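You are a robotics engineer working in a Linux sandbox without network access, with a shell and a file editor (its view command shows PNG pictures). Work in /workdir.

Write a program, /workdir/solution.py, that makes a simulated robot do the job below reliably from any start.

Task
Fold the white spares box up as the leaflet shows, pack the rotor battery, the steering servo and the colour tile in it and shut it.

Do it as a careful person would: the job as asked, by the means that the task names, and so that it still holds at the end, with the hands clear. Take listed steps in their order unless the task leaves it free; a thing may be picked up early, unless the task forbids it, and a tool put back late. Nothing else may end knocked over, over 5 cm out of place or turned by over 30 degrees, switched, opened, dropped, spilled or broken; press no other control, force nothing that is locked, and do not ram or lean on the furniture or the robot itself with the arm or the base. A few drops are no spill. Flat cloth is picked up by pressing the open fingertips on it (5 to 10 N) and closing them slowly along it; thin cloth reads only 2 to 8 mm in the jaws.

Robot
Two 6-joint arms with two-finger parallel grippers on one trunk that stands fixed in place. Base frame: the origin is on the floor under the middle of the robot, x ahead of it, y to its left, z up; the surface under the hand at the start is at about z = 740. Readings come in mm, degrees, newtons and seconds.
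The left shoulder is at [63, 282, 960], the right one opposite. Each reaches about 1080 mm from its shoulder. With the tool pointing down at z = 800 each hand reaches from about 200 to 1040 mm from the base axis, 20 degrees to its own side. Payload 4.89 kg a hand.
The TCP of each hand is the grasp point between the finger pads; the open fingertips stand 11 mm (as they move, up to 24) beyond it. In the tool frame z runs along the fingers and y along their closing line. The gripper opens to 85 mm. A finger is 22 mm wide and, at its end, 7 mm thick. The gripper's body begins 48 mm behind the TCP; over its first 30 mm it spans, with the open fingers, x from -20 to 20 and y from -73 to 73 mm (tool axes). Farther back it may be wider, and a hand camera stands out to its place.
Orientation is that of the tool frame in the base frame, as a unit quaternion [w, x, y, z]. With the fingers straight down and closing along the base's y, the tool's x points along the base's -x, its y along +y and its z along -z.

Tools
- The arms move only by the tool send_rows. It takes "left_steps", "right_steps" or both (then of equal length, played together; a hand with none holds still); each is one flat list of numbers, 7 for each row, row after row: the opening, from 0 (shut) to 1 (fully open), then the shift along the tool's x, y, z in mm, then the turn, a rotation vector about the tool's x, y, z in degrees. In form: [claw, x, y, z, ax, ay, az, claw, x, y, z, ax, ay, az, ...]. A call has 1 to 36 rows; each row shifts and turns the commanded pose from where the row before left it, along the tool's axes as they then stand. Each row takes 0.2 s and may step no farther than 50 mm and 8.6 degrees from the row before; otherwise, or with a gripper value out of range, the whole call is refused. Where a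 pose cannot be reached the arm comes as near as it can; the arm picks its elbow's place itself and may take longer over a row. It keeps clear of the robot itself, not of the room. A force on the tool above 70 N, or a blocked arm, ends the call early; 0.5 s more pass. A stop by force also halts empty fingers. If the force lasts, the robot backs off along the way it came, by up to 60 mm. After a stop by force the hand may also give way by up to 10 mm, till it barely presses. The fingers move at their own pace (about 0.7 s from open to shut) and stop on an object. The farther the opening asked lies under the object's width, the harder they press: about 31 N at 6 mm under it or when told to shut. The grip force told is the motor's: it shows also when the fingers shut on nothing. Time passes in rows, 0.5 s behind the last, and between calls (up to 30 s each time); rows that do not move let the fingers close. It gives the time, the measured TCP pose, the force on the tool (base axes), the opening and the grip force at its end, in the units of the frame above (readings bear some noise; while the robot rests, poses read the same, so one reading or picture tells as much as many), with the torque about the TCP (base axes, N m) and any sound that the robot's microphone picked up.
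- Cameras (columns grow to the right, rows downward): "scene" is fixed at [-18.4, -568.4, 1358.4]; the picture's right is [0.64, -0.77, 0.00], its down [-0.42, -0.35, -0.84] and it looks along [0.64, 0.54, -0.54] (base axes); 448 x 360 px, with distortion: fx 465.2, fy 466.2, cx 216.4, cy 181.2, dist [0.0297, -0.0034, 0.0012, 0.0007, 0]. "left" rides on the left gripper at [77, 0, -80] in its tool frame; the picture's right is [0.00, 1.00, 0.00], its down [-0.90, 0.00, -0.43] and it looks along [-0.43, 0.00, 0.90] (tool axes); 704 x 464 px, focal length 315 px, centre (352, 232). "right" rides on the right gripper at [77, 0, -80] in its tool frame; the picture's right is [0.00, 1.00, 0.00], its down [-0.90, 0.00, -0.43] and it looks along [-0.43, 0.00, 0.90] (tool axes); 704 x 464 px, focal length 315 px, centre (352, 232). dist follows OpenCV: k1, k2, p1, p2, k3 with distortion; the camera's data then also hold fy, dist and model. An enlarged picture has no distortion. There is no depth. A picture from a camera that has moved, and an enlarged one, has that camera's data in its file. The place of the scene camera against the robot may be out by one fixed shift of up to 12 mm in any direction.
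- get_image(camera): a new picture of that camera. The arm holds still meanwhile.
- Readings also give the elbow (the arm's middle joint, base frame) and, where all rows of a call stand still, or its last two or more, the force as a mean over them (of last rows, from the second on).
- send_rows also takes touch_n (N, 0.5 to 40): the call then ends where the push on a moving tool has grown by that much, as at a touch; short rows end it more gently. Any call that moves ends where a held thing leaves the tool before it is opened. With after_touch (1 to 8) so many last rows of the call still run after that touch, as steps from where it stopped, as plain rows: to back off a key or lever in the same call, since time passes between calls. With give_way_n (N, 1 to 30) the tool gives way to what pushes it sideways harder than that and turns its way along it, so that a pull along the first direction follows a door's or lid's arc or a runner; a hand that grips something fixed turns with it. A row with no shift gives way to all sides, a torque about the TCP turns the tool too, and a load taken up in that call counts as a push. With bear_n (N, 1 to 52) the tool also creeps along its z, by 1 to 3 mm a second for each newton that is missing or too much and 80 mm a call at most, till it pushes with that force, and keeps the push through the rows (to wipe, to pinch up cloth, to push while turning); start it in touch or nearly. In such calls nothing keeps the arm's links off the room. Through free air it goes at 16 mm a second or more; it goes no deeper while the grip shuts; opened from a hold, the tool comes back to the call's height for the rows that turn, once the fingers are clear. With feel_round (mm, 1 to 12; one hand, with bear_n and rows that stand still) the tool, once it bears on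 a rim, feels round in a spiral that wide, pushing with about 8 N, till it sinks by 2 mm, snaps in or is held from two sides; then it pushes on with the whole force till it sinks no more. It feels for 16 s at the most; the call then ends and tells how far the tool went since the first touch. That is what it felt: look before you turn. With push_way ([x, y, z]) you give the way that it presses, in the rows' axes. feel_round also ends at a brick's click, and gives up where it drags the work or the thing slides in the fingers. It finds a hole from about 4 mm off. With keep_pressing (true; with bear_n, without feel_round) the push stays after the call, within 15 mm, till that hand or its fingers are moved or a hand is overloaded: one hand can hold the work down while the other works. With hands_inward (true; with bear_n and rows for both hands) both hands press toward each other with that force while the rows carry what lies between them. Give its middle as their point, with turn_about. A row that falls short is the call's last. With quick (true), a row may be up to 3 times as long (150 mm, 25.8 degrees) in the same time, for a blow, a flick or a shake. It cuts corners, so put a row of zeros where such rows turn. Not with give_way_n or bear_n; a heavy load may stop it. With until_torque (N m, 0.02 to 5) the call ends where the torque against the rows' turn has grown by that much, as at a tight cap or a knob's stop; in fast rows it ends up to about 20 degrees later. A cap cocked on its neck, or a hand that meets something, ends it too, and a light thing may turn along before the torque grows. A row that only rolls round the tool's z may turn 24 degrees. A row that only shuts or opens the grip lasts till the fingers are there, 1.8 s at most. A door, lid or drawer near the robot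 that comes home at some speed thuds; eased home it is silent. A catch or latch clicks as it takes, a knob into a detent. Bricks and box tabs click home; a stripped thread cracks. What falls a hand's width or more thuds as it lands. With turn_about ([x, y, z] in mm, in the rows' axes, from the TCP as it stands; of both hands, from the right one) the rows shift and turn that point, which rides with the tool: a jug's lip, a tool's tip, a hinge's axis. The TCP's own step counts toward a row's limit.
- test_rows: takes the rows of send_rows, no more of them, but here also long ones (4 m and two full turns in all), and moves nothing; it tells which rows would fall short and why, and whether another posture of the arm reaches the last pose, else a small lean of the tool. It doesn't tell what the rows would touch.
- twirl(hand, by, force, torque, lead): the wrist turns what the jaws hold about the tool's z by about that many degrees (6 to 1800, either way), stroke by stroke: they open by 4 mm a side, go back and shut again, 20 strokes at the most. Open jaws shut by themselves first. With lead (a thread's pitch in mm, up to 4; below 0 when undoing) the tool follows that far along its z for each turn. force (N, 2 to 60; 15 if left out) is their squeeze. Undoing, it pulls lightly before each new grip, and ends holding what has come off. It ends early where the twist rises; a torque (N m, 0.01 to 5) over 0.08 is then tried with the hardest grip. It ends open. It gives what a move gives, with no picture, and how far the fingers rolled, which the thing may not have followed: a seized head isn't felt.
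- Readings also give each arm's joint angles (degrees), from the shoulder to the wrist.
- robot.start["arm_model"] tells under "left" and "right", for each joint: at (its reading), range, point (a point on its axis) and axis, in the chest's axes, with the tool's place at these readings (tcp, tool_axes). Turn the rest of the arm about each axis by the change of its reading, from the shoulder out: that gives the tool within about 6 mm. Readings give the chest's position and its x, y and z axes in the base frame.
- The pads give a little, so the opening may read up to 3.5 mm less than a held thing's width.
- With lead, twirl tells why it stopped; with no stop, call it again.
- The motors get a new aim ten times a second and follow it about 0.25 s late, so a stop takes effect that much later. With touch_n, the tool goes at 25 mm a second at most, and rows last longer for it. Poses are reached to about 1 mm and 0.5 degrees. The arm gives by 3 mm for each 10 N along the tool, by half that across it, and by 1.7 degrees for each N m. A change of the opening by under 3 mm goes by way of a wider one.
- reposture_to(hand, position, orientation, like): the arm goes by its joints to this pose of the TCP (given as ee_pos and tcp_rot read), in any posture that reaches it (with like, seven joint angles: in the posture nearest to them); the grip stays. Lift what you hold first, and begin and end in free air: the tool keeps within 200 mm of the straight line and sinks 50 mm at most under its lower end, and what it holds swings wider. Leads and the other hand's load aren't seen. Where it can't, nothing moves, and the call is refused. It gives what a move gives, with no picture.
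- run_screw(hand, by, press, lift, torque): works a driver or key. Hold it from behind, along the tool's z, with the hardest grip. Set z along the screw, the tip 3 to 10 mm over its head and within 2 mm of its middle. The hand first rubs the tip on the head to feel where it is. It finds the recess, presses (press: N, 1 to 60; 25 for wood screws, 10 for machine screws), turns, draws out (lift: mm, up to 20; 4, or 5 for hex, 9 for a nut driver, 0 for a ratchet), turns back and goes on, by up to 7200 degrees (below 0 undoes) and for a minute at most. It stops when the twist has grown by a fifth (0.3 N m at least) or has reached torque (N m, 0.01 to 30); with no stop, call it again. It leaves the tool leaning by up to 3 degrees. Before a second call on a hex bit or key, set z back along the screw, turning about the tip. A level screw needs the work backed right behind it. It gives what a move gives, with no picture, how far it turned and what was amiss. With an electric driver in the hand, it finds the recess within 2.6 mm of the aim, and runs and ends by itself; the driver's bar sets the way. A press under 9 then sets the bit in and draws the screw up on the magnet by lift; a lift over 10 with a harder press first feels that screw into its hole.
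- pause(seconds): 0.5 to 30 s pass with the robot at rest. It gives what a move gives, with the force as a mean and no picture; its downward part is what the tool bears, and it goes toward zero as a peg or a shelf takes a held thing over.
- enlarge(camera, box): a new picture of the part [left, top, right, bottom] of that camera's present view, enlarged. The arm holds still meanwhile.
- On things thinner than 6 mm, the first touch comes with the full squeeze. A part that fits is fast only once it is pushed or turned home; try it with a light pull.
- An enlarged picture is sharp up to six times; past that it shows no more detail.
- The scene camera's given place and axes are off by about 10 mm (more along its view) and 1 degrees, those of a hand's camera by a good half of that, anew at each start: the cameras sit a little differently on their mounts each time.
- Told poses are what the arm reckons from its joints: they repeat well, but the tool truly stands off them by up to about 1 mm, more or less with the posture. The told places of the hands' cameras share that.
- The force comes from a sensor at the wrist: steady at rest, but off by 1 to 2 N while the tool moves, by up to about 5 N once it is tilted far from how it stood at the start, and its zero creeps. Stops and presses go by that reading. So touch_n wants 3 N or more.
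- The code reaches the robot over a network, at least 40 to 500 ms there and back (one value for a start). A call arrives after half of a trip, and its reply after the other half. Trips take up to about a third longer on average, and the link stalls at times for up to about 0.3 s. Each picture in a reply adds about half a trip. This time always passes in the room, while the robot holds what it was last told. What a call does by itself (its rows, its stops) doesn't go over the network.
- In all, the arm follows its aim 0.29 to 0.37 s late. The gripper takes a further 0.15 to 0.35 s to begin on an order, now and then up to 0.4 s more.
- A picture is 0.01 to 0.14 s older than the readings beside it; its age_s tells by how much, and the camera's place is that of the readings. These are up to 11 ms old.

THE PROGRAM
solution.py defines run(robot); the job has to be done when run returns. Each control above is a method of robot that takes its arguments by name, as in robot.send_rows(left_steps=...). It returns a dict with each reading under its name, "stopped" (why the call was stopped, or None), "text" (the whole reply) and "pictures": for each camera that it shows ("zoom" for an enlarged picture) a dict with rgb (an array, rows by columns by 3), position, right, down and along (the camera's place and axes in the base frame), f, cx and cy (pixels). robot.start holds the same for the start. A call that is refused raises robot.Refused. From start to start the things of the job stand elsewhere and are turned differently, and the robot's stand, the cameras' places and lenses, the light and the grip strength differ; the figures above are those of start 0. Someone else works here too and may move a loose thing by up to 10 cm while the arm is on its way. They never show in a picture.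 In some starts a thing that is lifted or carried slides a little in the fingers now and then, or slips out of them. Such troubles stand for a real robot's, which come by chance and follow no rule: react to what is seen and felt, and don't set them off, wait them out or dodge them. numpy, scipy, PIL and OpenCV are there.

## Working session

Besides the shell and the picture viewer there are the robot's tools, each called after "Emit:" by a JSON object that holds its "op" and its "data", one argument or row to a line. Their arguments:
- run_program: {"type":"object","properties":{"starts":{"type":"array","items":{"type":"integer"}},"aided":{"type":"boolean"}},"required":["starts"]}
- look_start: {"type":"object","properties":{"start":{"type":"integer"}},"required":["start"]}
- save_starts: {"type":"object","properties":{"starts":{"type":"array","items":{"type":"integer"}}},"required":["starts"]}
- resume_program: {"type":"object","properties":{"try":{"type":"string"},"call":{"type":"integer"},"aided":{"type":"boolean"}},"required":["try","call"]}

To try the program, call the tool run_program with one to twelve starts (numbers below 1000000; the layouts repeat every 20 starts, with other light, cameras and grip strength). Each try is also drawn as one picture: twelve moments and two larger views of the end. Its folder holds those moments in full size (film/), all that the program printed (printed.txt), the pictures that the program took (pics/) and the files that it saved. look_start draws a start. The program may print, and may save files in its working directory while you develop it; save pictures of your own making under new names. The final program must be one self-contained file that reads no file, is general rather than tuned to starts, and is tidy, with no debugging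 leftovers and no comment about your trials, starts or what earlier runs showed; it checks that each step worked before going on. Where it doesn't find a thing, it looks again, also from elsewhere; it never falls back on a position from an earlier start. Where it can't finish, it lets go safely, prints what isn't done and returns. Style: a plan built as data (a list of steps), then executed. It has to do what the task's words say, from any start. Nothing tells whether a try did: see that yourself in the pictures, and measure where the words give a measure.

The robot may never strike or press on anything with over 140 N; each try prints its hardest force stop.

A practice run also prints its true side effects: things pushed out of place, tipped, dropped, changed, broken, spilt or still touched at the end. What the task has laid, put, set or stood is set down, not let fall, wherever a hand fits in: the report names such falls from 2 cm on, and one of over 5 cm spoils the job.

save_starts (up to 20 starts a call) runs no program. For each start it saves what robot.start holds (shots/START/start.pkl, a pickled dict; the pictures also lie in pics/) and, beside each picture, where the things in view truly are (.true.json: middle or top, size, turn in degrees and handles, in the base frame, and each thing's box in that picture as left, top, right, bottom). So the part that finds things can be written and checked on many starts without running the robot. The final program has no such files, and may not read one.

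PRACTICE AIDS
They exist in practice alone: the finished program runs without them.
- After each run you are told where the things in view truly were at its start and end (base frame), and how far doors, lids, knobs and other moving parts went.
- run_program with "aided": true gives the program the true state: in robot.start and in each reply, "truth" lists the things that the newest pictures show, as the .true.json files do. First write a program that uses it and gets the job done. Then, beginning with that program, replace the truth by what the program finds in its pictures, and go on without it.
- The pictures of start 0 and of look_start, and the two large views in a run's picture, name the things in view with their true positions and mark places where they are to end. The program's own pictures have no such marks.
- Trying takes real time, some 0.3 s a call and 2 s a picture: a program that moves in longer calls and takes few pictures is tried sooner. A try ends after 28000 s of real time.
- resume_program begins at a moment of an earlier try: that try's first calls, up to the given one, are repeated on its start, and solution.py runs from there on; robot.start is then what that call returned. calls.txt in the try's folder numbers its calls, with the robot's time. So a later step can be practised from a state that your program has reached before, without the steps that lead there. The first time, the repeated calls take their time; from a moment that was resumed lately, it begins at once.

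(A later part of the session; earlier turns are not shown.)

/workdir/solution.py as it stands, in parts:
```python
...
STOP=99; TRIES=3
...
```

Emit:
{"op": "run_program", "data": {
  "starts": [22,27,41,44,45,48,56,58],
  "aided": true
}}

```text
start 22: the program ran to its end; ended at 647 s after 318 calls; force stops 0; side effects: none; picture: runs/037_start22/film.png
truly, at the start (base frame, mm): white spares box middle [527.0, 102.0, 741.0], turned 175.0 degrees; rotor battery middle [592.0, 320.0, 750.0], turned 177.0 degrees; white spares box inside top [527.0, 100.0, 743.0], turned 175.0 degrees; steering servo middle [625.0, 439.0, 750.0], turned 89.0 degrees; colour tile middle [619.0, -275.0, 749.0], turned 151.0 degrees; white spares box lid middle [510.0, -83.0, 741.0], turned to -0.0 degrees (shut 90.0, open 0.0); white spares box left lid wing middle [619.0, -96.0, 741.0], turned to 0.0 degrees (shut 90.0, open 0.0); white spares box back wall middle [518.0, 7.0, 741.0], turned to -0.0 degrees (shut 90.0, open 0.0); white spares box left back ear middle [637.0, -4.0, 741.0], turned to 0.0 degrees (shut 90.0, open 0.0); white spares box lid flap middle [502.0, -168.0, 741.0], turned to 0.0 degrees (shut 90.0, open 0.0); white spares box right lid wing middle [400.0, -76.0, 741.0], turned to 0.0 degrees (shut 90.0, open 0.0); white spares box right back ear middle [399.0, 18.0, 741.0], turned to 0.0 degrees (shut 90.0, open 0.0); white spares box left side middle [646.0, 91.0, 741.0], turned to 0.0 degrees (shut 90.0, open 0.0); white spares box inner wall middle [541.0, 250.0, 741.0], turned to 0.0 degrees (shut 90.0, open 0.0); white spares box right side middle [407.0, 113.0, 741.0], turned to 0.0 degrees (shut 90.0, open 0.0); white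 spares box wall top middle [538.0, 223.0, 741.0], turned to -0.0 degrees (shut 90.0, open 0.0)
truly, at the end (base frame, mm): white spares box inside top [554.0, 83.0, 743.0], turned 175.0 degrees; white spares box wall top middle [560.0, 153.0, 789.0], turned to 89.6 degrees (shut 90.0, open 0.0); white spares box front wall middle [560.0, 156.0, 765.0], turned to 89.4 degrees (shut 90.0, open 0.0); white spares box lid flap middle [559.0, 142.0, 763.0], turned to 98.4 degrees (shut 90.0, open 0.0); white spares box lid middle [553.0, 80.0, 785.0], turned to 92.4 degrees (shut 90.0, open 0.0); white spares box back wall middle [548.0, 14.0, 765.0], turned to 90.5 degrees (shut 90.0, open 0.0); white spares box right back ear middle [478.0, 23.0, 765.0], turned to 90.0 degrees (shut 90.0, open 0.0); white spares box right side middle [457.0, 93.0, 765.0], turned to 89.5 degrees (shut 90.0, open 0.0); white spares box right lid wing middle [461.0, 90.0, 767.0], turned to 87.7 degrees (shut 90.0, open 0.0); white spares box left side middle [650.0, 76.0, 765.0], turned to 89.5 degrees (shut 90.0, open 0.0)
truly, parts that move: white spares box lid turns from 90 (shut) to 0 (open) degrees: -0 at the start, -0.2 to 92.4 on the way, 92.4 at the end; white spares box left lid wing turns from 90 (shut) to 0 (open) degrees: 0 at the start, 0 to 95 on the way, 87.7 at the end; white spares box back wall turns from 90 (shut) to 0 (open) degrees: -0 at the start, -0.2 to 90.5 on the way, 90.5 at the end; white spares box left back ear turns from 90 (shut) to 0 (open) degrees: 0 at the start, -73.4 to 143.6 on the way, 90 at the end; white spares box lid flap turns from 90 (shut) to 0 (open) degrees: 0 at the start, 0 to 167.7 on the way, 98.4 at the end; white spares box right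 lid wing turns from 90 (shut) to 0 (open) degrees: 0 at the start, 0 to 93.8 on the way, 87.7 at the end; white spares box right back ear turns from 90 (shut) to 0 (open) degrees: 0 at the start, -75.4 to 141 on the way, 90 at the end; white spares box left side turns from 90 (shut) to 0 (open) degrees: 0 at the start, 0 to 159.2 on the way, 89.5 at the end
END at step 18 {'RS': 90, 'LS': 90, 'RF': 90, 'LF': 90, 'RB': 90, 'LB': 90, 'FW': 89, 'WT': 90, 'IW': 90, 'BW': 90, 'LID': 92, 'FL': 98, 'RW': 88, 'LW': 88}

start 27: the program ran to its end; ended at 529 s after 255 calls; force stops 0; side effects: fs box is still touched; picture: runs/037_start27/film.png
truly, at the start (base frame, mm): white spares box middle [409.0, 69.0, 741.0], turned 175.0 degrees; rotor battery middle [368.0, 332.0, 750.0], turned -84.0 degrees; white spares box inside top [408.0, 67.0, 743.0], turned 175.0 degrees; steering servo middle [511.0, 281.0, 750.0], turned -111.0 degrees; colour tile middle [443.0, -335.0, 749.0], turned 31.0 degrees; white spares box left back ear middle [519.0, -36.0, 741.0], turned to 0.0 degrees (shut 90.0, open 0.0); white spares box left lid wing middle [500.0, -128.0, 741.0], turned to 0.0 degrees (shut 90.0, open 0.0); white spares box left side middle [528.0, 58.0, 741.0], turned to 0.0 degrees (shut 90.0, open 0.0); white spares box back wall middle [400.0, -26.0, 741.0], turned to -0.0 degrees (shut 90.0, open 0.0); white spares box lid middle [391.0, -115.0, 741.0], turned to 0.0 degrees (shut 90.0, open 0.0); leaflet middle [778.0, 114.0, 873.0], turned -81.0 degrees; white spares box left front ear middle [537.0, 155.0, 741.0], turned to -0.0 degrees (shut 90.0, open 0.0); white spares box lid flap middle [383.0, -200.0, 741.0], turned to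 0.0 degrees (shut 90.0, open 0.0); white spares box inner wall middle [422.0, 217.0, 741.0], turned to 0.0 degrees (shut 90.0, open 0.0); white spares box wall top middle [420.0, 191.0, 741.0], turned to -0.0 degrees (shut 90.0, open 0.0); white spares box front wall middle [417.0, 164.0, 741.0], turned to -0.0 degrees (shut 90.0, open 0.0)
truly, at the end (base frame, mm): white spares box middle [414.0, 70.0, 741.0], turned 176.0 degrees; rotor battery middle [368.0, 332.0, 750.0], turned -84.0 degrees; white spares box inside top [414.0, 68.0, 743.0], turned 176.0 degrees; steering servo middle [511.0, 281.0, 750.0], turned -111.0 degrees; colour tile middle [443.0, -335.0, 749.0], turned 31.0 degrees; white spares box inner wall middle [419.0, 134.0, 766.0], turned to 91.3 degrees (shut 90.0, open 0.0); white spares box front wall middle [420.0, 141.0, 765.0], turned to 89.4 degrees (shut 90.0, open 0.0); white spares box wall top middle [420.0, 138.0, 789.0], turned to 87.8 degrees (shut 90.0, open 0.0); white spares box right front ear middle [352.0, 143.0, 765.0], turned to 89.6 degrees (shut 90.0, open 0.0); white spares box left side middle [511.0, 62.0, 765.0], turned to 89.1 degrees (shut 90.0, open 0.0); white spares box right side middle [318.0, 77.0, 765.0], turned to 89.1 degrees (shut 90.0, open 0.0); white spares box left back ear middle [479.0, -8.0, 765.0], turned to 80.9 degrees (shut 90.0, open 0.0); white spares box back wall middle [407.0, -25.0, 745.0], turned to 9.7 degrees (shut 90.0, open 0.0); white spares box right back ear middle [338.0, 3.0, 765.0], turned to 79.7 degrees (shut 90.0, open 0.0); white spares box lid flap middle [398.0, -135.0, 854.0], turned to 84.1 degrees (shut 90.0, open 0.0); white spares box lid middle [401.0, -97.0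, 794.0], turned to 32.1 degrees (shut 90.0, open 0.0)
truly, parts that move: white spares box left back ear turns from 90 (shut) to 0 (open) degrees: 0 at the start, -74.6 to 142.1 on the way, 80.9 at the end; white spares box left lid wing turns from 90 (shut) to 0 (open) degrees: 0 at the start, 0 to 92.5 on the way, 48.1 at the end; white spares box left side turns from 90 (shut) to 0 (open) degrees: 0 at the start, 0 to 159.6 on the way, 89.1 at the end; white spares box back wall turns from 90 (shut) to 0 (open) degrees: -0 at the start, -0.2 to 35.1 on the way, 9.7 at the end; white spares box lid turns from 90 (shut) to 0 (open) degrees: 0 at the start, -0.2 to 91.4 on the way, 32.1 at the end; white spares box left front ear turns from 90 (shut) to 0 (open) degrees: -0 at the start, -74.6 to 143.6 on the way, 89.6 at the end; white spares box lid flap turns from 90 (shut) to 0 (open) degrees: 0 at the start, 0 to 169 on the way, 84.1 at the end; white spares box inner wall turns from 90 (shut) to 0 (open) degrees: 0 at the start, -0.9 to 108.7 on the way, 91.3 at the end
raise the back wall: the back wall stands at 28.0 degrees
raise the back wall: the back wall stands at 28.5 degrees
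raise the back wall: the back wall stands at 28.5 degrees
END at step 13 {'RS': 89, 'LS': 89, 'RF': 90, 'LF': 90, 'RB': 80, 'LB': 81, 'FW': 89, 'WT': 88, 'IW': 91, 'BW': 10, 'LID': 32, 'FL': 84, 'RW': 48, 'LW': 48}

start 41: the program ran to its end; ended at 698 s after 325 calls; force stops 0; side effects: none; picture: runs/037_start41/film.png
truly, at the start (base frame, mm): white spares box middle [425.0, 19.0, 741.0], turned -164.0 degrees; rotor battery middle [341.0, 270.0, 750.0], turned -110.0 degrees; white spares box inside top [425.0, 17.0, 743.0], turned -164.0 degrees; steering servo middle [447.0, 261.0, 750.0], turned -36.0 degrees; colour tile middle [474.0, -403.0, 749.0], turned 112.0 degrees; white spares box lid flap middle [498.0, -242.0, 741.0], turned to 0.0 degrees (shut 90.0, open 0.0); white spares box left lid wing middle [581.0, -133.0, 741.0], turned to 0.0 degrees (shut 90.0, open 0.0); white spares box lid middle [475.0, -160.0, 741.0], turned to -0.0 degrees (shut 90.0, open 0.0); white spares box left back ear middle [566.0, -40.0, 741.0], turned to 0.0 degrees (shut 90.0, open 0.0); white spares box back wall middle [451.0, -73.0, 741.0], turned to -0.0 degrees (shut 90.0, open 0.0); white spares box right lid wing middle [370.0, -192.0, 741.0], turned to 0.0 degrees (shut 90.0, open 0.0); leaflet middle [739.0, 48.0, 873.0], turned -93.0 degrees; white spares box left front ear middle [514.0, 145.0, 741.0], turned to -0.0 degrees (shut 90.0, open 0.0); white spares box right back ear middle [335.0, -105.0, 741.0], turned to 0.0 degrees (shut 90.0, open 0.0); white spares box left side middle [541.0, 51.0, 741.0], turned to 0.0 degrees (shut 90.0, open 0.0); white spares box inner wall middle [385.0, 162.0, 741.0], turned to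 0.0 degrees (shut 90.0, open 0.0)
truly, at the end (base frame, mm): white spares box inside top [449.0, -16.0, 743.0], turned 176.0 degrees; white spares box wall top middle [454.0, 54.0, 789.0], turned to 85.7 degrees (shut 90.0, open 0.0); white spares box front wall middle [454.0, 57.0, 765.0], turned to 89.4 degrees (shut 90.0, open 0.0); white spares box right front ear middle [387.0, 59.0, 765.0], turned to 89.6 degrees (shut 90.0, open 0.0); white spares box inner wall middle [454.0, 50.0, 766.0], turned to 93.4 degrees (shut 90.0, open 0.0); white spares box lid flap middle [453.0, 43.0, 763.0], turned to 99.4 degrees (shut 90.0, open 0.0); white spares box lid middle [449.0, -19.0, 785.0], turned to 92.2 degrees (shut 90.0, open 0.0); white spares box back wall middle [444.0, -86.0, 765.0], turned to 90.5 degrees (shut 90.0, open 0.0); white spares box right back ear middle [374.0, -77.0, 765.0], turned to 90.0 degrees (shut 90.0, open 0.0); white spares box right side middle [353.0, -7.0, 765.0], turned to 89.4 degrees (shut 90.0, open 0.0); white spares box right lid wing middle [357.0, -10.0, 768.0], turned to 87.7 degrees (shut 90.0, open 0.0); white spares box left side middle [546.0, -21.0, 765.0], turned to 89.4 degrees (shut 90.0, open 0.0); leaflet middle [739.0, 48.0, 873.0], turned -93.0 degrees
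truly, parts that move: white spares box lid flap turns from 90 (shut) to 0 (open) degrees: 0 at the start, 0 to 169 on the way, 99.4 at the end; white spares box left lid wing turns from 90 (shut) to 0 (open) degrees: 0 at the start, 0 to 93.4 on the way, 87.7 at the end; white spares box lid turns from 90 (shut) to 0 (open) degrees: -0 at the start, -0.3 to 92.2 on the way, 92.2 at the end; white spares box left back ear turns from 90 (shut) to 0 (open) degrees: 0 at the start, -74.4 to 142.2 on the way, 90 at the end; white spares box back wall turns from 90 (shut) to 0 (open) degrees: -0 at the start, -0.2 to 90.5 on the way, 90.5 at the end; white spares box right lid wing turns from 90 (shut) to 0 (open) degrees: 0 at the start, 0 to 92.7 on the way, 87.7 at the end; white spares box left front ear turns from 90 (shut) to 0 (open) degrees: -0 at the start, -74.4 to 141.1 on the way, 89.6 at the end; white spares box right back ear turns from 90 (shut) to 0 (open) degrees: 0 at the start, -76.4 to 141.2 on the way, 90 at the end
fold the far front ear in: the box has moved from under the hand
END at step 18 {'RS': 89, 'LS': 89, 'RF': 90, 'LF': 90, 'RB': 90, 'LB': 90, 'FW': 89, 'WT': 86, 'IW': 93, 'BW': 90, 'LID': 92, 'FL': 99, 'RW': 88, 'LW': 88}

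start 44: the program ran to its end; ended at 526 s after 253 calls; force stops 0; side effects: fs box is still touched; picture: runs/037_start44/film.png
truly, at the start (base frame, mm): white spares box middle [466.0, -17.0, 741.0], turned -177.0 degrees; rotor battery middle [477.0, 344.0, 750.0], turned 74.0 degrees; white spares box inside top [466.0, -19.0, 743.0], turned -177.0 degrees; steering servo middle [443.0, 232.0, 750.0], turned 108.0 degrees; colour tile middle [342.0, -311.0, 749.0], turned 139.0 degrees; white spares box left lid wing middle [587.0, -199.0, 741.0], turned to 0.0 degrees (shut 90.0, open 0.0); white spares box lid flap middle [482.0, -288.0, 741.0], turned to 0.0 degrees (shut 90.0, open 0.0); white spares box lid middle [477.0, -202.0, 741.0], turned to -0.0 degrees (shut 90.0, open 0.0); white spares box left back ear middle [591.0, -105.0, 741.0], turned to 0.0 degrees (shut 90.0, open 0.0); leaflet middle [753.0, 69.0, 873.0], turned -76.0 degrees; white spares box left front ear middle [580.0, 87.0, 741.0], turned to -0.0 degrees (shut 90.0, open 0.0); white spares box back wall middle [472.0, -112.0, 741.0], turned to -0.0 degrees (shut 90.0, open 0.0); white spares box inner wall middle [457.0, 131.0, 741.0], turned to 0.0 degrees (shut 90.0, open 0.0); white spares box wall top middle [459.0, 105.0, 741.0], turned to -0.0 degrees (shut 90.0, open 0.0); white spares box right lid wing middle [368.0, -212.0, 741.0], turned to 0.0 degrees (shut 90.0, open 0.0); white spares box left side middle [586.0, -10.0, 741.0], turned to 0.0 degrees (shut 90.0, open 0.0)
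truly, at the end (base frame, mm): white spares box middle [474.0, -18.0, 741.0], turned -176.0 degrees; rotor battery middle [477.0, 344.0, 750.0], turned 74.0 degrees; white spares box inside top [474.0, -20.0, 743.0], turned -176.0 degrees; steering servo middle [443.0, 232.0, 750.0], turned 108.0 degrees; colour tile middle [342.0, -311.0, 749.0], turned 139.0 degrees; white spares box inner wall middle [470.0, 47.0, 766.0], turned to 91.4 degrees (shut 90.0, open 0.0); white spares box front wall middle [469.0, 54.0, 765.0], turned to 89.4 degrees (shut 90.0, open 0.0); white spares box wall top middle [469.0, 50.0, 789.0], turned to 87.7 degrees (shut 90.0, open 0.0); white spares box right front ear middle [402.0, 45.0, 765.0], turned to 89.6 degrees (shut 90.0, open 0.0); white spares box left side middle [571.0, -11.0, 765.0], turned to 89.1 degrees (shut 90.0, open 0.0); white spares box right side middle [378.0, -25.0, 765.0], turned to 89.1 degrees (shut 90.0, open 0.0); white spares box back wall middle [481.0, -113.0, 745.0], turned to 9.7 degrees (shut 90.0, open 0.0); white spares box left back ear middle [550.0, -85.0, 765.0], turned to 80.5 degrees (shut 90.0, open 0.0); white spares box right back ear middle [409.0, -96.0, 765.0], turned to 80.3 degrees (shut 90.0, open 0.0); white spares box lid flap middle [490.0, -223.0, 854.0], turned to 82.9 degrees (shut 90.0, open 0.0); white spares box lid middle [487.0, -185.0, 794.0], turned to 32.1 degrees (shut 90.0, open 0.0)
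truly, parts that move: white spares box left lid wing turns from 90 (shut) to 0 (open) degrees: 0 at the start, 0 to 92.8 on the way, 48.4 at the end; white spares box lid flap turns from 90 (shut) to 0 (open) degrees: 0 at the start, 0 to 167.6 on the way, 82.9 at the end; white spares box lid turns from 90 (shut) to 0 (open) degrees: -0 at the start, -0.2 to 90.7 on the way, 32.1 at the end; white spares box left back ear turns from 90 (shut) to 0 (open) degrees: 0 at the start, -75.5 to 141.3 on the way, 80.5 at the end; white spares box left front ear turns from 90 (shut) to 0 (open) degrees: -0 at the start, -75.5 to 143.1 on the way, 89.6 at the end; white spares box back wall turns from 90 (shut) to 0 (open) degrees: -0 at the start, -0.2 to 34.4 on the way, 9.7 at the end; white spares box inner wall turns from 90 (shut) to 0 (open) degrees: 0 at the start, 0 to 105.2 on the way, 91.4 at the end; white spares box wall top turns from 90 (shut) to 0 (open) degrees: -0 at the start, -0 to 92.7 on the way, 87.7 at the end
raise the back wall: the back wall stands at 27.0 degrees
raise the back wall: the back wall stands at 28.5 degrees
raise the back wall: the back wall stands at 28.5 degrees
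END at step 13 {'RS': 89, 'LS': 89, 'RF': 90, 'LF': 90, 'RB': 80, 'LB': 80, 'FW': 89, 'WT': 88, 'IW': 91, 'BW': 10, 'LID': 32, 'FL': 83, 'RW': 47, 'LW': 48}

start 45: the program ran to its end; ended at 431 s after 213 calls; force stops 1, the hardest at 73 N; side effects: fs box is still touched; picture: runs/037_start45/film.png
truly, at the start (base frame, mm): white spares box middle [575.0, -45.0, 741.0], turned -150.0 degrees; rotor battery middle [598.0, 272.0, 750.0], turned -163.0 degrees; white spares box inside top [576.0, -47.0, 743.0], turned -150.0 degrees; steering servo middle [688.0, 199.0, 750.0], turned -88.0 degrees; colour tile middle [747.0, -416.0, 749.0], turned -82.0 degrees; white spares box right lid wing middle [574.0, -263.0, 741.0], turned to 0.0 degrees (shut 90.0, open 0.0); white spares box lid flap middle [711.0, -280.0, 741.0], turned to 0.0 degrees (shut 90.0, open 0.0); white spares box lid middle [668.0, -206.0, 741.0], turned to -0.0 degrees (shut 90.0, open 0.0); white spares box inner wall middle [501.0, 84.0, 741.0], turned to 0.0 degrees (shut 90.0, open 0.0); white spares box right back ear middle [519.0, -187.0, 741.0], turned to 0.0 degrees (shut 90.0, open 0.0); white spares box wall top middle [514.0, 61.0, 741.0], turned to -0.0 degrees (shut 90.0, open 0.0); white spares box left front ear middle [631.0, 99.0, 741.0], turned to -0.0 degrees (shut 90.0, open 0.0); white spares box front wall middle [528.0, 38.0, 741.0], turned to -0.0 degrees (shut 90.0, open 0.0); white spares box back wall middle [623.0, -128.0, 741.0], turned to -0.0 degrees (shut 90.0, open 0.0); white spares box left side middle [680.0, 15.0, 741.0], turned to 0.0 degrees (shut 90.0, open 0.0); white spares box left lid wing middle [764.0, -153.0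, 741.0], turned to 0.0 degrees (shut 90.0, open 0.0)
truly, at the end (base frame, mm): white spares box middle [600.0, -39.0, 741.0], turned -167.0 degrees; rotor battery middle [598.0, 272.0, 750.0], turned -163.0 degrees; white spares box inside top [600.0, -40.0, 743.0], turned -167.0 degrees; steering servo middle [688.0, 199.0, 750.0], turned -88.0 degrees; colour tile middle [747.0, -416.0, 749.0], turned -82.0 degrees; white spares box inner wall middle [580.0, 48.0, 750.0], turned to 22.6 degrees (shut 90.0, open 0.0); white spares box back wall middle [620.0, -132.0, 741.0], turned to 0.2 degrees (shut 90.0, open 0.0); white spares box front wall middle [579.0, 54.0, 745.0], turned to 7.9 degrees (shut 90.0, open 0.0); white spares box wall top middle [575.0, 73.0, 749.0], turned to 150.4 degrees (shut 90.0, open 0.0); white spares box left back ear middle [686.0, -94.0, 767.0], turned to 81.0 degrees (shut 90.0, open 0.0); white spares box right back ear middle [545.0, -125.0, 767.0], turned to 80.8 degrees (shut 90.0, open 0.0); white spares box right front ear middle [517.0, 0.0, 767.0], turned to 114.8 degrees (shut 90.0, open 0.0); white spares box left front ear middle [657.0, 31.0, 767.0], turned to 114.7 degrees (shut 90.0, open 0.0); white spares box left side middle [696.0, -17.0, 765.0], turned to 85.5 degrees (shut 90.0, open 0.0); white spares box right side middle [504.0, -60.0, 765.0], turned to 85.9 degrees (shut 90.0, open 0.0); white spares box lid middle [640.0, -220.0, 742.0], turned to -0.1 degrees (shut 90.0, open 0.0)
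truly, parts that move: white spares box right lid wing turns from 90 (shut) to 0 (open) degrees: 0 at the start, 0 to 0.1 on the way, 0.1 at the end; white spares box lid flap turns from 90 (shut) to 0 (open) degrees: 0 at the start, 0 to 0.2 on the way, 0.1 at the end; white spares box lid turns from 90 (shut) to 0 (open) degrees: -0 at the start, -0.2 to -0 on the way, -0.1 at the end; white spares box inner wall turns from 90 (shut) to 0 (open) degrees: 0 at the start, -12.8 to 66.6 on the way, 22.6 at the end; white spares box right back ear turns from 90 (shut) to 0 (open) degrees: 0 at the start, -75.2 to 142.2 on the way, 80.8 at the end; white spares box wall top turns from 90 (shut) to 0 (open) degrees: -0 at the start, -0 to 158.8 on the way, 150.4 at the end; white spares box left front ear turns from 90 (shut) to 0 (open) degrees: -0 at the start, -73.8 to 141.8 on the way, 114.7 at the end; white spares box front wall turns from 90 (shut) to 0 (open) degrees: -0 at the start, -0.2 to 90.9 on the way, 7.9 at the end
roll the inner wall into its slots: the tabs are not in their slots
roll the inner wall into its slots: the front wall does not stand
roll the inner wall into its slots: the front wall does not stand
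END at step 9 {'RS': 86, 'LS': 86, 'RF': 115, 'LF': 115, 'RB': 81, 'LB': 81, 'FW': 8, 'WT': 150, 'IW': 23, 'BW': 0, 'LID': 0, 'FL': 0, 'RW': 0, 'LW': 0}

start 48: the program ran to its end; ended at 589 s after 301 calls; force stops 0; side effects: none; picture: runs/037_start48/film.png
truly, at the start (base frame, mm): white spares box middle [461.0, 31.0, 741.0], turned 178.0 degrees; rotor battery middle [516.0, 246.0, 750.0], turned 90.0 degrees; white spares box inside top [461.0, 30.0, 743.0], turned 178.0 degrees; steering servo middle [589.0, 335.0, 750.0], turned -19.0 degrees; colour tile middle [493.0, -347.0, 749.0], turned -67.0 degrees; white spares box left lid wing middle [565.0, -160.0, 741.0], turned to 0.0 degrees (shut 90.0, open 0.0); white spares box left back ear middle [578.0, -67.0, 741.0], turned to 0.0 degrees (shut 90.0, open 0.0); white spares box lid middle [456.0, -154.0, 741.0], turned to -0.0 degrees (shut 90.0, open 0.0); white spares box lid flap middle [453.0, -239.0, 741.0], turned to 0.0 degrees (shut 90.0, open 0.0); leaflet middle [790.0, -57.0, 873.0], turned -92.0 degrees; white spares box back wall middle [459.0, -64.0, 741.0], turned to -0.0 degrees (shut 90.0, open 0.0); white spares box left side middle [582.0, 28.0, 741.0], turned to 0.0 degrees (shut 90.0, open 0.0); white spares box inner wall middle [466.0, 180.0, 741.0], turned to 0.0 degrees (shut 90.0, open 0.0); white spares box left front ear middle [584.0, 125.0, 741.0], turned to -0.0 degrees (shut 90.0, open 0.0); white spares box right lid wing middle [346.0, -153.0, 741.0], turned to 0.0 degrees (shut 90.0, open 0.0); white spares box wall top middle [465.0, 154.0, 741.0], turned to -0.0 degrees (shut 90.0, open 0.0)
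truly, at the end (base frame, mm): white spares box inside top [466.0, 33.0, 743.0], turned 179.0 degrees; white spares box wall top middle [467.0, 103.0, 789.0], turned to 89.3 degrees (shut 90.0, open 0.0); white spares box front wall middle [467.0, 106.0, 765.0], turned to 89.4 degrees (shut 90.0, open 0.0); white spares box lid flap middle [467.0, 92.0, 763.0], turned to 98.9 degrees (shut 90.0, open 0.0); white spares box lid middle [466.0, 30.0, 785.0], turned to 92.3 degrees (shut 90.0, open 0.0); white spares box back wall middle [465.0, -37.0, 765.0], turned to 90.5 degrees (shut 90.0, open 0.0); white spares box right side middle [369.0, 36.0, 765.0], turned to 89.5 degrees (shut 90.0, open 0.0); white spares box right lid wing middle [373.0, 34.0, 767.0], turned to 87.7 degrees (shut 90.0, open 0.0); white spares box left side middle [563.0, 32.0, 765.0], turned to 89.5 degrees (shut 90.0, open 0.0)
truly, parts that move: white spares box left lid wing turns from 90 (shut) to 0 (open) degrees: 0 at the start, 0 to 94.7 on the way, 87.7 at the end; white spares box left back ear turns from 90 (shut) to 0 (open) degrees: 0 at the start, -74.6 to 142.9 on the way, 90 at the end; white spares box lid turns from 90 (shut) to 0 (open) degrees: -0 at the start, -0.3 to 92.3 on the way, 92.3 at the end; white spares box lid flap turns from 90 (shut) to 0 (open) degrees: 0 at the start, 0 to 168.6 on the way, 98.9 at the end; white spares box back wall turns from 90 (shut) to 0 (open) degrees: -0 at the start, -0.2 to 90.5 on the way, 90.5 at the end; white spares box left side turns from 90 (shut) to 0 (open) degrees: 0 at the start, 0 to 159.6 on the way, 89.5 at the end; white spares box inner wall turns from 90 (shut) to 0 (open) degrees: 0 at the start, -1.1 to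 108.5 on the way, 89.8 at the end; white spares box left front ear turns from 90 (shut) to 0 (open) degrees: -0 at the start, -74.6 to 142.1 on the way, 89.6 at the end
END at step 18 {'RS': 90, 'LS': 89, 'RF': 90, 'LF': 90, 'RB': 90, 'LB': 90, 'FW': 89, 'WT': 89, 'IW': 90, 'BW': 90, 'LID': 92, 'FL': 99, 'RW': 88, 'LW': 88}

start 56: the program ran to its end; ended at 693 s after 310 calls; force stops 0; side effects: none; picture: runs/037_start56/film.png
truly, at the start (base frame, mm): white spares box middle [506.0, 48.0, 741.0], turned -170.0 degrees; rotor battery middle [554.0, 395.0, 750.0], turned -152.0 degrees; white spares box inside top [507.0, 46.0, 743.0], turned -170.0 degrees; steering servo middle [617.0, 314.0, 750.0], turned 26.0 degrees; colour tile middle [513.0, -309.0, 749.0], turned 18.0 degrees; white spares box lid middle [540.0, -134.0, 741.0], turned to -0.0 degrees (shut 90.0, open 0.0); white spares box back wall middle [523.0, -46.0, 741.0], turned to -0.0 degrees (shut 90.0, open 0.0); white spares box left lid wing middle [648.0, -117.0, 741.0], turned to 0.0 degrees (shut 90.0, open 0.0); white spares box left back ear middle [641.0, -23.0, 741.0], turned to 0.0 degrees (shut 90.0, open 0.0); white spares box lid flap middle [555.0, -218.0, 741.0], turned to 0.0 degrees (shut 90.0, open 0.0); white spares box right lid wing middle [432.0, -157.0, 741.0], turned to 0.0 degrees (shut 90.0, open 0.0); white spares box right back ear middle [405.0, -67.0, 741.0], turned to 0.0 degrees (shut 90.0, open 0.0); white spares box left side middle [624.0, 70.0, 741.0], turned to 0.0 degrees (shut 90.0, open 0.0); white spares box right side middle [388.0, 26.0, 741.0], turned to 0.0 degrees (shut 90.0, open 0.0); leaflet middle [786.0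, 111.0, 873.0], turned -88.0 degrees; white spares box left front ear middle [607.0, 165.0, 741.0], turned to -0.0 degrees (shut 90.0, open 0.0)
truly, at the end (base frame, mm): white spares box inside top [501.0, 59.0, 743.0], turned -175.0 degrees; white spares box wall top middle [495.0, 129.0, 789.0], turned to 84.7 degrees (shut 90.0, open 0.0); white spares box front wall middle [494.0, 132.0, 765.0], turned to 89.4 degrees (shut 90.0, open 0.0); white spares box inner wall middle [495.0, 125.0, 766.0], turned to 94.3 degrees (shut 90.0, open 0.0); white spares box lid flap middle [496.0, 118.0, 763.0], turned to 99.4 degrees (shut 90.0, open 0.0); white spares box lid middle [501.0, 56.0, 785.0], turned to 92.5 degrees (shut 90.0, open 0.0); white spares box back wall middle [508.0, -11.0, 765.0], turned to 90.5 degrees (shut 90.0, open 0.0); white spares box right side middle [405.0, 51.0, 765.0], turned to 89.5 degrees (shut 90.0, open 0.0); white spares box right lid wing middle [409.0, 49.0, 767.0], turned to 87.7 degrees (shut 90.0, open 0.0); white spares box left side middle [597.0, 69.0, 765.0], turned to 89.5 degrees (shut 90.0, open 0.0)
truly, parts that move: white spares box lid turns from 90 (shut) to 0 (open) degrees: -0 at the start, -0.2 to 92.5 on the way, 92.5 at the end; white spares box back wall turns from 90 (shut) to 0 (open) degrees: -0 at the start, -0.2 to 90.5 on the way, 90.5 at the end; white spares box left lid wing turns from 90 (shut) to 0 (open) degrees: 0 at the start, 0 to 94 on the way, 87.7 at the end; white spares box left back ear turns from 90 (shut) to 0 (open) degrees: 0 at the start, -73.9 to 142.2 on the way, 90 at the end; white spares box lid flap turns from 90 (shut) to 0 (open) degrees: 0 at the start, 0 to 168.8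 on the way, 99.4 at the end; white spares box right lid wing turns from 90 (shut) to 0 (open) degrees: 0 at the start, 0 to 92.9 on the way, 87.7 at the end; white spares box right back ear turns from 90 (shut) to 0 (open) degrees: 0 at the start, -75.5 to 145.4 on the way, 90 at the end; white spares box left side turns from 90 (shut) to 0 (open) degrees: 0 at the start, 0 to 159.4 on the way, 89.5 at the end
END at step 18 {'RS': 90, 'LS': 89, 'RF': 90, 'LF': 90, 'RB': 90, 'LB': 90, 'FW': 89, 'WT': 85, 'IW': 94, 'BW': 90, 'LID': 92, 'FL': 99, 'RW': 88, 'LW': 88}

start 58: the program ran to its end; ended at 460 s after 211 calls; force stops 1, the hardest at 73 N; side effects: fs box is still touched; picture: runs/037_start58/film.png
truly, at the start (base frame, mm): white spares box middle [421.0, 99.0, 741.0], turned 177.0 degrees; rotor battery middle [482.0, 369.0, 750.0], turned -104.0 degrees; white spares box inside top [421.0, 98.0, 743.0], turned 177.0 degrees; steering servo middle [342.0, 353.0, 750.0], turned 63.0 degrees; colour tile middle [544.0, -278.0, 749.0], turned -29.0 degrees; white spares box left lid wing middle [520.0, -94.0, 741.0], turned to 0.0 degrees (shut 90.0, open 0.0); white spares box left back ear middle [535.0, -2.0, 741.0], turned to 0.0 degrees (shut 90.0, open 0.0); white spares box inner wall middle [428.0, 248.0, 741.0], turned to 0.0 degrees (shut 90.0, open 0.0); white spares box lid middle [411.0, -86.0, 741.0], turned to -0.0 degrees (shut 90.0, open 0.0); white spares box back wall middle [416.0, 4.0, 741.0], turned to -0.0 degrees (shut 90.0, open 0.0); white spares box left side middle [541.0, 93.0, 741.0], turned to 0.0 degrees (shut 90.0, open 0.0); white spares box wall top middle [427.0, 221.0, 741.0], turned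 to -0.0 degrees (shut 90.0, open 0.0); leaflet middle [804.0, 92.0, 873.0], turned -101.0 degrees; white spares box lid flap middle [406.0, -171.0, 741.0], turned to 0.0 degrees (shut 90.0, open 0.0); white spares box left front ear middle [546.0, 190.0, 741.0], turned to -0.0 degrees (shut 90.0, open 0.0); white spares box front wall middle [426.0, 194.0, 741.0], turned to -0.0 degrees (shut 90.0, open 0.0)
truly, at the end (base frame, mm): white spares box middle [458.0, 77.0, 741.0], turned 177.0 degrees; rotor battery middle [482.0, 369.0, 750.0], turned -104.0 degrees; white spares box inside top [458.0, 76.0, 743.0], turned 177.0 degrees; steering servo middle [342.0, 353.0, 750.0], turned 63.0 degrees; colour tile middle [544.0, -278.0, 749.0], turned -29.0 degrees; white spares box inner wall middle [462.0, 166.0, 751.0], turned to 22.3 degrees (shut 90.0, open 0.0); white spares box back wall middle [454.0, -18.0, 741.0], turned to 0.2 degrees (shut 90.0, open 0.0); white spares box front wall middle [462.0, 172.0, 745.0], turned to 7.5 degrees (shut 90.0, open 0.0); white spares box wall top middle [463.0, 192.0, 749.0], turned to 148.9 degrees (shut 90.0, open 0.0); white spares box left back ear middle [527.0, 2.0, 767.0], turned to 80.4 degrees (shut 90.0, open 0.0); white spares box right back ear middle [383.0, 8.0, 767.0], turned to 80.7 degrees (shut 90.0, open 0.0); white spares box right front ear middle [389.0, 137.0, 767.0], turned to 113.7 degrees (shut 90.0, open 0.0); white spares box left front ear middle [532.0, 131.0, 767.0], turned to 113.6 degrees (shut 90.0, open 0.0); white spares box left side middle [556.0, 73.0, 765.0], turned to 85.6 degrees (shut 90.0, open 0.0); white spares box right side middle [360.0, 82.0, 765.0], turned to 85.8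 degrees (shut 90.0, open 0.0); white spares box lid middle [450.0, -108.0, 742.0], turned to -0.1 degrees (shut 90.0, open 0.0)
truly, parts that move: white spares box left lid wing turns from 90 (shut) to 0 (open) degrees: 0 at the start, 0 to 0.1 on the way, 0.1 at the end; white spares box left back ear turns from 90 (shut) to 0 (open) degrees: 0 at the start, -73.9 to 141.1 on the way, 80.4 at the end; white spares box inner wall turns from 90 (shut) to 0 (open) degrees: 0 at the start, -9.9 to 69.9 on the way, 22.3 at the end; white spares box lid turns from 90 (shut) to 0 (open) degrees: -0 at the start, -0.2 to 0.1 on the way, -0.1 at the end; white spares box back wall turns from 90 (shut) to 0 (open) degrees: -0 at the start, -0.1 to 0.2 on the way, 0.2 at the end; white spares box left side turns from 90 (shut) to 0 (open) degrees: 0 at the start, 0 to 159.4 on the way, 85.6 at the end; white spares box wall top turns from 90 (shut) to 0 (open) degrees: -0 at the start, -0 to 158.7 on the way, 148.9 at the end; white spares box lid flap turns from 90 (shut) to 0 (open) degrees: 0 at the start, 0 to 0.1 on the way, 0.1 at the end
roll the inner wall into its slots: the tabs are not in their slots
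roll the inner wall into its slots: the front wall does not stand
roll the inner wall into its slots: the front wall does not stand
END at step 9 {'RS': 86, 'LS': 86, 'RF': 114, 'LF': 114, 'RB': 81, 'LB': 80, 'FW': 8, 'WT': 149, 'IW': 22, 'BW': 0, 'LID': 0, 'FL': 0, 'RW': 0, 'LW': 0}
```

```bash
cd /workdir
cat > lg.sh <<'E'
#!/bin/bash
# lg.sh run_start from to
sed -n "/== $2 /,/== $3 /p" /workdir/runs/$1/log.txt | grep -v "^  spare" | sed 's/stopped in row/STOP/; s/(left hand): //; s/(right hand): //; s/the force on the tool changed[^h]*has[a-z ;]*//; s/the force on the tool changed by as much as was asked;[a-z ]\{0,12\}/touch /; s/the held thing left the tool.*/left/; s/  */ /g' | cut -c1-170
E
chmod +x lg.sh; ./lg.sh 037_start45 8 10 | head -62; ./lg.sh 037_start58 9 10 | head -30
```

```text
== 8 raise the front wall (after call 108)
 #109 t=231 |l [-13.2 139.3 208.9] F[-0.7 0.1 -0.6] o85 
 look 0.1 box592.2,-27.7,12.6 err[-0.2 -0.2 -0.6] 
 #111 t=235 |l [ 0.1 184. 28.1] F[-0.4 -0.3 -0.2] o0 
 #112 t=237 |l [ 0.4 184.2 5.8] F[ 0.1 -0.3 -0.2] o0 
 #113 t=239 |l [ 0.2 184.2 0.4] F[-0.5 -0.3 0.2] o0 STOP 6 touch 
 #114 t=240 |l [ 0.5 181.1 0.2] F[-0.7 11. 2.8] o0 
 #115 t=241 |l [ 0.6 180.8 0.2] F[-1.5 13.9 3.1] o0 
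 #116 t=245 WT=44 IW=15 |l [ 0.5 156.5 44.6] F[-0.8 7.1 3.8] o0 
 #117 t=247 WT=17 IW=1 |l [ 0.2 186.7 0.7] F[-0.1 0. -0.4] o0 
 #118 t=250 RS=85 LS=84 RF=87 LF=87 FW=74 WT=48 IW=13 |l [ 0.2 70.3 75.8] F[0.2 1.5 3.8] o0 
 #119 t=253 |l [ 0.3 70.3 75.7] F[0.6 1.2 3.6] o0 |r [ 0.2 -26.7 5.9] F[-4.5 -0.9 32.7] o57 
 #120 t=255 RF=82 LF=81 FW=38 WT=24 IW=3 |l [ 0.3 174.5 89.1] F[ 0.4 -0.7 -0.7] o0 
 #121 t=256 |l [ 0.6 174.4 110.2] F[-0.4 -0. -0.8] o0 
 #122 t=259 |l [-12.9 139.4 207.9] F[-0.3 0.5 -1. ] o85 
== 9 roll the inner wall into its slots (after call 123)
 #124 t=261 |l [ 0.2 195.2 89.2] F[-0.9 -2.1 0. ] o52 
 #125 t=262 FW=43 |l [ -0. 158.5 58.3] F[ 0.3 -1.2 -1.3] o52 
 #126 t=267 RF=95 LF=96 FW=91 WT=53 IW=11 |l [ 0.4 75.5 53.5] F[-1.2 0.5 5.2] o53 
 #127 t=268 RS=87 LS=87 RF=98 LF=98 WT=78 IW=13 |l [ 0.8 61.8 43.2] F[-0.1 -0.8 6.4] o44 
 #128 t=270 RS=90 LS=90 RF=93 LF=93 WT=97 |l [ 0.6 60.7 36.9] F[-0.3 -1.2 6.1] o41 
 #129 t=272 IW=20 |l [ 0.7 60.2 34.3] F[ 0.8 -1.5 8.3] o39 
 #130 t=273 RF=91 LF=91 WT=99 IW=34 |l [ 1.3 61.3 29.7] F[-0.3 -3.5 8.7] o29 
 #131 t=274 IW=50 |l [ 1.1 62.1 25.8] F[ 2.4 -5.3 5.6] o23 
 #132 t=276 IW=58 |l [ 1.2 63.1 24.6] F[ 3.3 -5.5 6.4] o19 
 #133 t=278 FW=89 IW=60 |l [ 1.2 63.8 24.8] F[ 0.6 -8.6 9.7] o18 
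 #134 t=278 |l [ 1.3 64. 24.8] F[ 0.5 -8. 9.7] o18 
 #135 t=280 |l [ 1.3 64.1 24.8] F[ 0.4 -8.1 9.2] o18 
 #136 t=281 RF=90 WT=96 IW=51 |l [ 1.6 63.3 26.5] F[ 1.5 -2.2 1.9] o26 
 #137 t=283 IW=62 |l [ 0.3 64.3 13.9] F[-0.3 -7.8 9.4] o27 
 #138 t=284 IW=64 |l [ 0.5 62. 13.6] F[ 0.3 -15.4 8.6] o22 
 #139 t=286 WT=94 IW=61 |l [ 0.3 61.5 14.8] F[-1. -2.7 0.7] o26 
 #140 t=288 IW=64 |l [ 0.5 61.9 12.6] F[ -2.4 -13.5 15. ] o22 
 #141 t=290 |l [ 0.4 62.2 12.6] F[ -4.4 -12.1 23.8] o22 
 #142 t=291 IW=67 |l [ 0.5 62.2 12.6] F[ -6.9 -10. 32.5] o22 
 #143 t=293 IW=58 |l [-0.1 67.6 8.3] F[-0.2 -3.5 -0.9] o52 
 #144 t=294 RF=88 LF=88 FW=52 WT=57 IW=37 |l [ -0.5 67.4 110.3] F[-0.4 -0.6 -1. ] o51 
 #145 t=296 WT=64 IW=39 |l [ 0.1 68.3 62.5] F[ 0.4 -0.2 0.6] o0 
 #146 t=297 FW=49 WT=71 IW=43 |l [ 1. 68.4 55.3] F[-0.4 -0.7 1.3] o0 
 #147 t=299 WT=75 IW=45 |l [ 0.3 68.2 50.8] F[ 0.9 -0.5 0.7] o0 STOP 6 touch 
 #148 t=303 RF=90 LF=90 |l [ 0.9 67.5 49.9] F[-2. -0.8 3.6] o0 STOP 14 touch 
 #149 t=304 RF=88 LF=88 WT=57 IW=37 |l [ 0.7 68. 109.2] F[ 0. -0.4 -1.1] o0 
 #150 t=306 |l [-13.1 140.4 208.2] F[-0.3 -0.4 -0.3] o85 
roll the inner wall into its slots: the tabs are not in their slots
 #152 t=308 |r [ -0.4 -26. 21. ] F[-0.6 -0.3 0.1] o51 STOP 3 left
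 #153 t=309 |r [ -1.8 -25.5 110.6] F[-1.5 -0.2 1.1] o51 
 #154 t=312 |l [-40.4 330.7 269.5] F[-0.2 -1. -0.5] o85 
 #155 t=315 |r [ -13.6 -130.1 208.8] F[-0.3 0.9 0. ] o85 
 look 1.8 box593.8,-27.1,12.6 err[ 0.3 0. -0.6] 
 #157 t=319 |r [ -0.3 -25.1 61.6] F[-1. -0.3 1.6] o51 
 #158 t=321 |r [ 0.1 -25. 12.9] F[-1.4 -0.3 2. ] o51 
 #159 t=323 |r [ -0. -25.3 7.1] F[-1.5 -0.3 2.1] o51 STOP 6 touch 
 #160 t=325 |r [ 0.9 -25.5 6.2] F[-5.1 1.9 31.1] o56 
 #161 t=327 |l [ -0.8 195.6 90. ] F[-0.3 -1.6 -0.7] o52 
 #162 t=329 |l [ -0.9 158.2 59.9] F[ 0.5 -1.1 -1.2] o52 
 #163 t=333 |l [-0.6 76.2 52.4] F[ 0.2 -1.5 -0.2] o52 
 #164 t=335 FW=63 WT=71 IW=25 |l [-0.1 66.8 53. ] F[-3.3 12.4 25.4] o48 
 #165 t=336 FW=61 WT=78 IW=21 |l [-0.3 67.4 51. ] F[-5. 16.6 32.7] o47 
 #166 t=337 FW=58 WT=86 IW=19 |l [-0.1 69. 48.4] F[-5.9 20.4 37.2] o47 
 #167 t=338 FW=54 WT=94 |l [ 0. 71.1 45. ] F[-7. 23.7 36.9] o47 
 #168 t=339 WT=95 |l [ 0.1 71.3 43.3] F[-7.6 21.5 38.1] o47 
 #169 t=340 FW=51 |l [ 0.1 73.1 40.2] F[-5. 23.1 35.9] o46 
== 9 roll the inner wall into its slots (after call 121)
 #122 t=279 |l [ -0.2 195. 90.4] F[-0.1 -0.5 0.4] o52 
 #123 t=281 FW=44 |l [ -0.5 157.8 59.5] F[-0.7 0.9 -0.2] o52 
 #124 t=286 RS=85 RF=94 LF=95 FW=91 WT=52 IW=9 |l [ 0.3 75.7 54.6] F[-0.3 1.1 6.3] o53 
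 #125 t=287 RS=88 LS=88 RF=97 LF=97 WT=79 IW=11 |l [ 0.3 62.3 43.6] F[-0.1 1.3 6.6] o43 
 #126 t=289 RS=90 LS=90 RF=94 LF=94 WT=94 |l [ 0. 61. 37.9] F[-0. 0.9 6.4] o40 
 #127 t=291 WT=99 IW=17 |l [ 0.1 61.1 34.8] F[-2.7 -0. 10.8] o36 
 #128 t=293 RF=92 LF=92 IW=31 |l [ 0.3 61.6 30. ] F[ 0.3 -1.4 6.5] o32 
 #129 t=294 RF=90 LF=90 IW=45 |l [ 0.3 61.2 27.5] F[ 1.1 -2.3 2.1] o23 STOP 1 left
 #130 t=296 IW=59 |l [ 0.4 64.4 26.3] F[-2.5 -8.3 12.7] o18 
 #131 t=298 FW=89 |l [ 0.5 65. 26.6] F[ -1.8 -12.2 14.3] o18 
 #132 t=299 IW=61 |l [ 0.5 65.1 26.6] F[ -2.1 -11.6 14.4] o17 
 #133 t=300 |l [ 0.6 65.2 26.6] F[ -2.2 -11.6 14.4] o17 
 #134 t=302 WT=94 IW=52 |l [ 0.6 64.5 27.7] F[-1.2 -2.2 1.6] o26 
 #135 t=304 WT=97 IW=62 |l [ 0.8 65.6 14.7] F[-0.1 -9.1 12.5] o28 
 #136 t=305 IW=64 |l [ 0.9 63.2 14.4] F[ -1. -17.6 13.4] o22 
 #137 t=307 WT=94 IW=62 |l [ 0.7 62.7 15.4] F[-1.6 -2.3 1.9] o26 
 #138 t=309 IW=67 |l [ 0.8 63.2 12.7] F[ -2.8 -19.4 17.1] o22 
 #139 t=311 IW=68 |l [ 0.8 63.5 12.6] F[ -4.1 -15. 30.4] o22 
 #140 t=312 WT=91 |l [ 0.9 63.7 12.5] F[ -6.9 -13.4 41.3] o21 
 #141 t=314 IW=61 |l [ 0. 69.4 9.8] F[ 0.9 -1.1 1.1] o52 
 #142 t=316 RF=88 LF=88 FW=52 WT=57 IW=39 |l [ -0.8 69.7 109.7] F[-0.4 -0.3 -0.5] o51 
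 #143 t=317 WT=63 IW=41 |l [ 0.3 67.5 62.2] F[-0.8 0.2 1.4] o0 
 #144 t=319 WT=69 IW=44 |l [ 1. 67.5 54.9] F[ 0.1 -0.2 1.4] o0 
 #145 t=321 WT=73 IW=47 |l [-0.1 67.6 50.3] F[0.5 0.6 0.2] o0 STOP 6 touch 
 #146 t=324 IW=49 |l [ 0.9 67.6 50. ] F[-0.3 0.5 2.5] o0 STOP 13 touch 
 #147 t=326 WT=57 IW=39 |l [ 0.4 67.8 108.7] F[-0.5 0.4 -0.6] o0 
 #148 t=327 |l [-13.3 140.2 207.7] F[-0.2 0.1 -0.9] o85 
roll the inner wall into its slots: the tabs are not in their slots
 #150 t=329 |r [ -1.5 -26. 16.1] F[-0.5 -0.4 -0.2] o50 STOP 3 left
```

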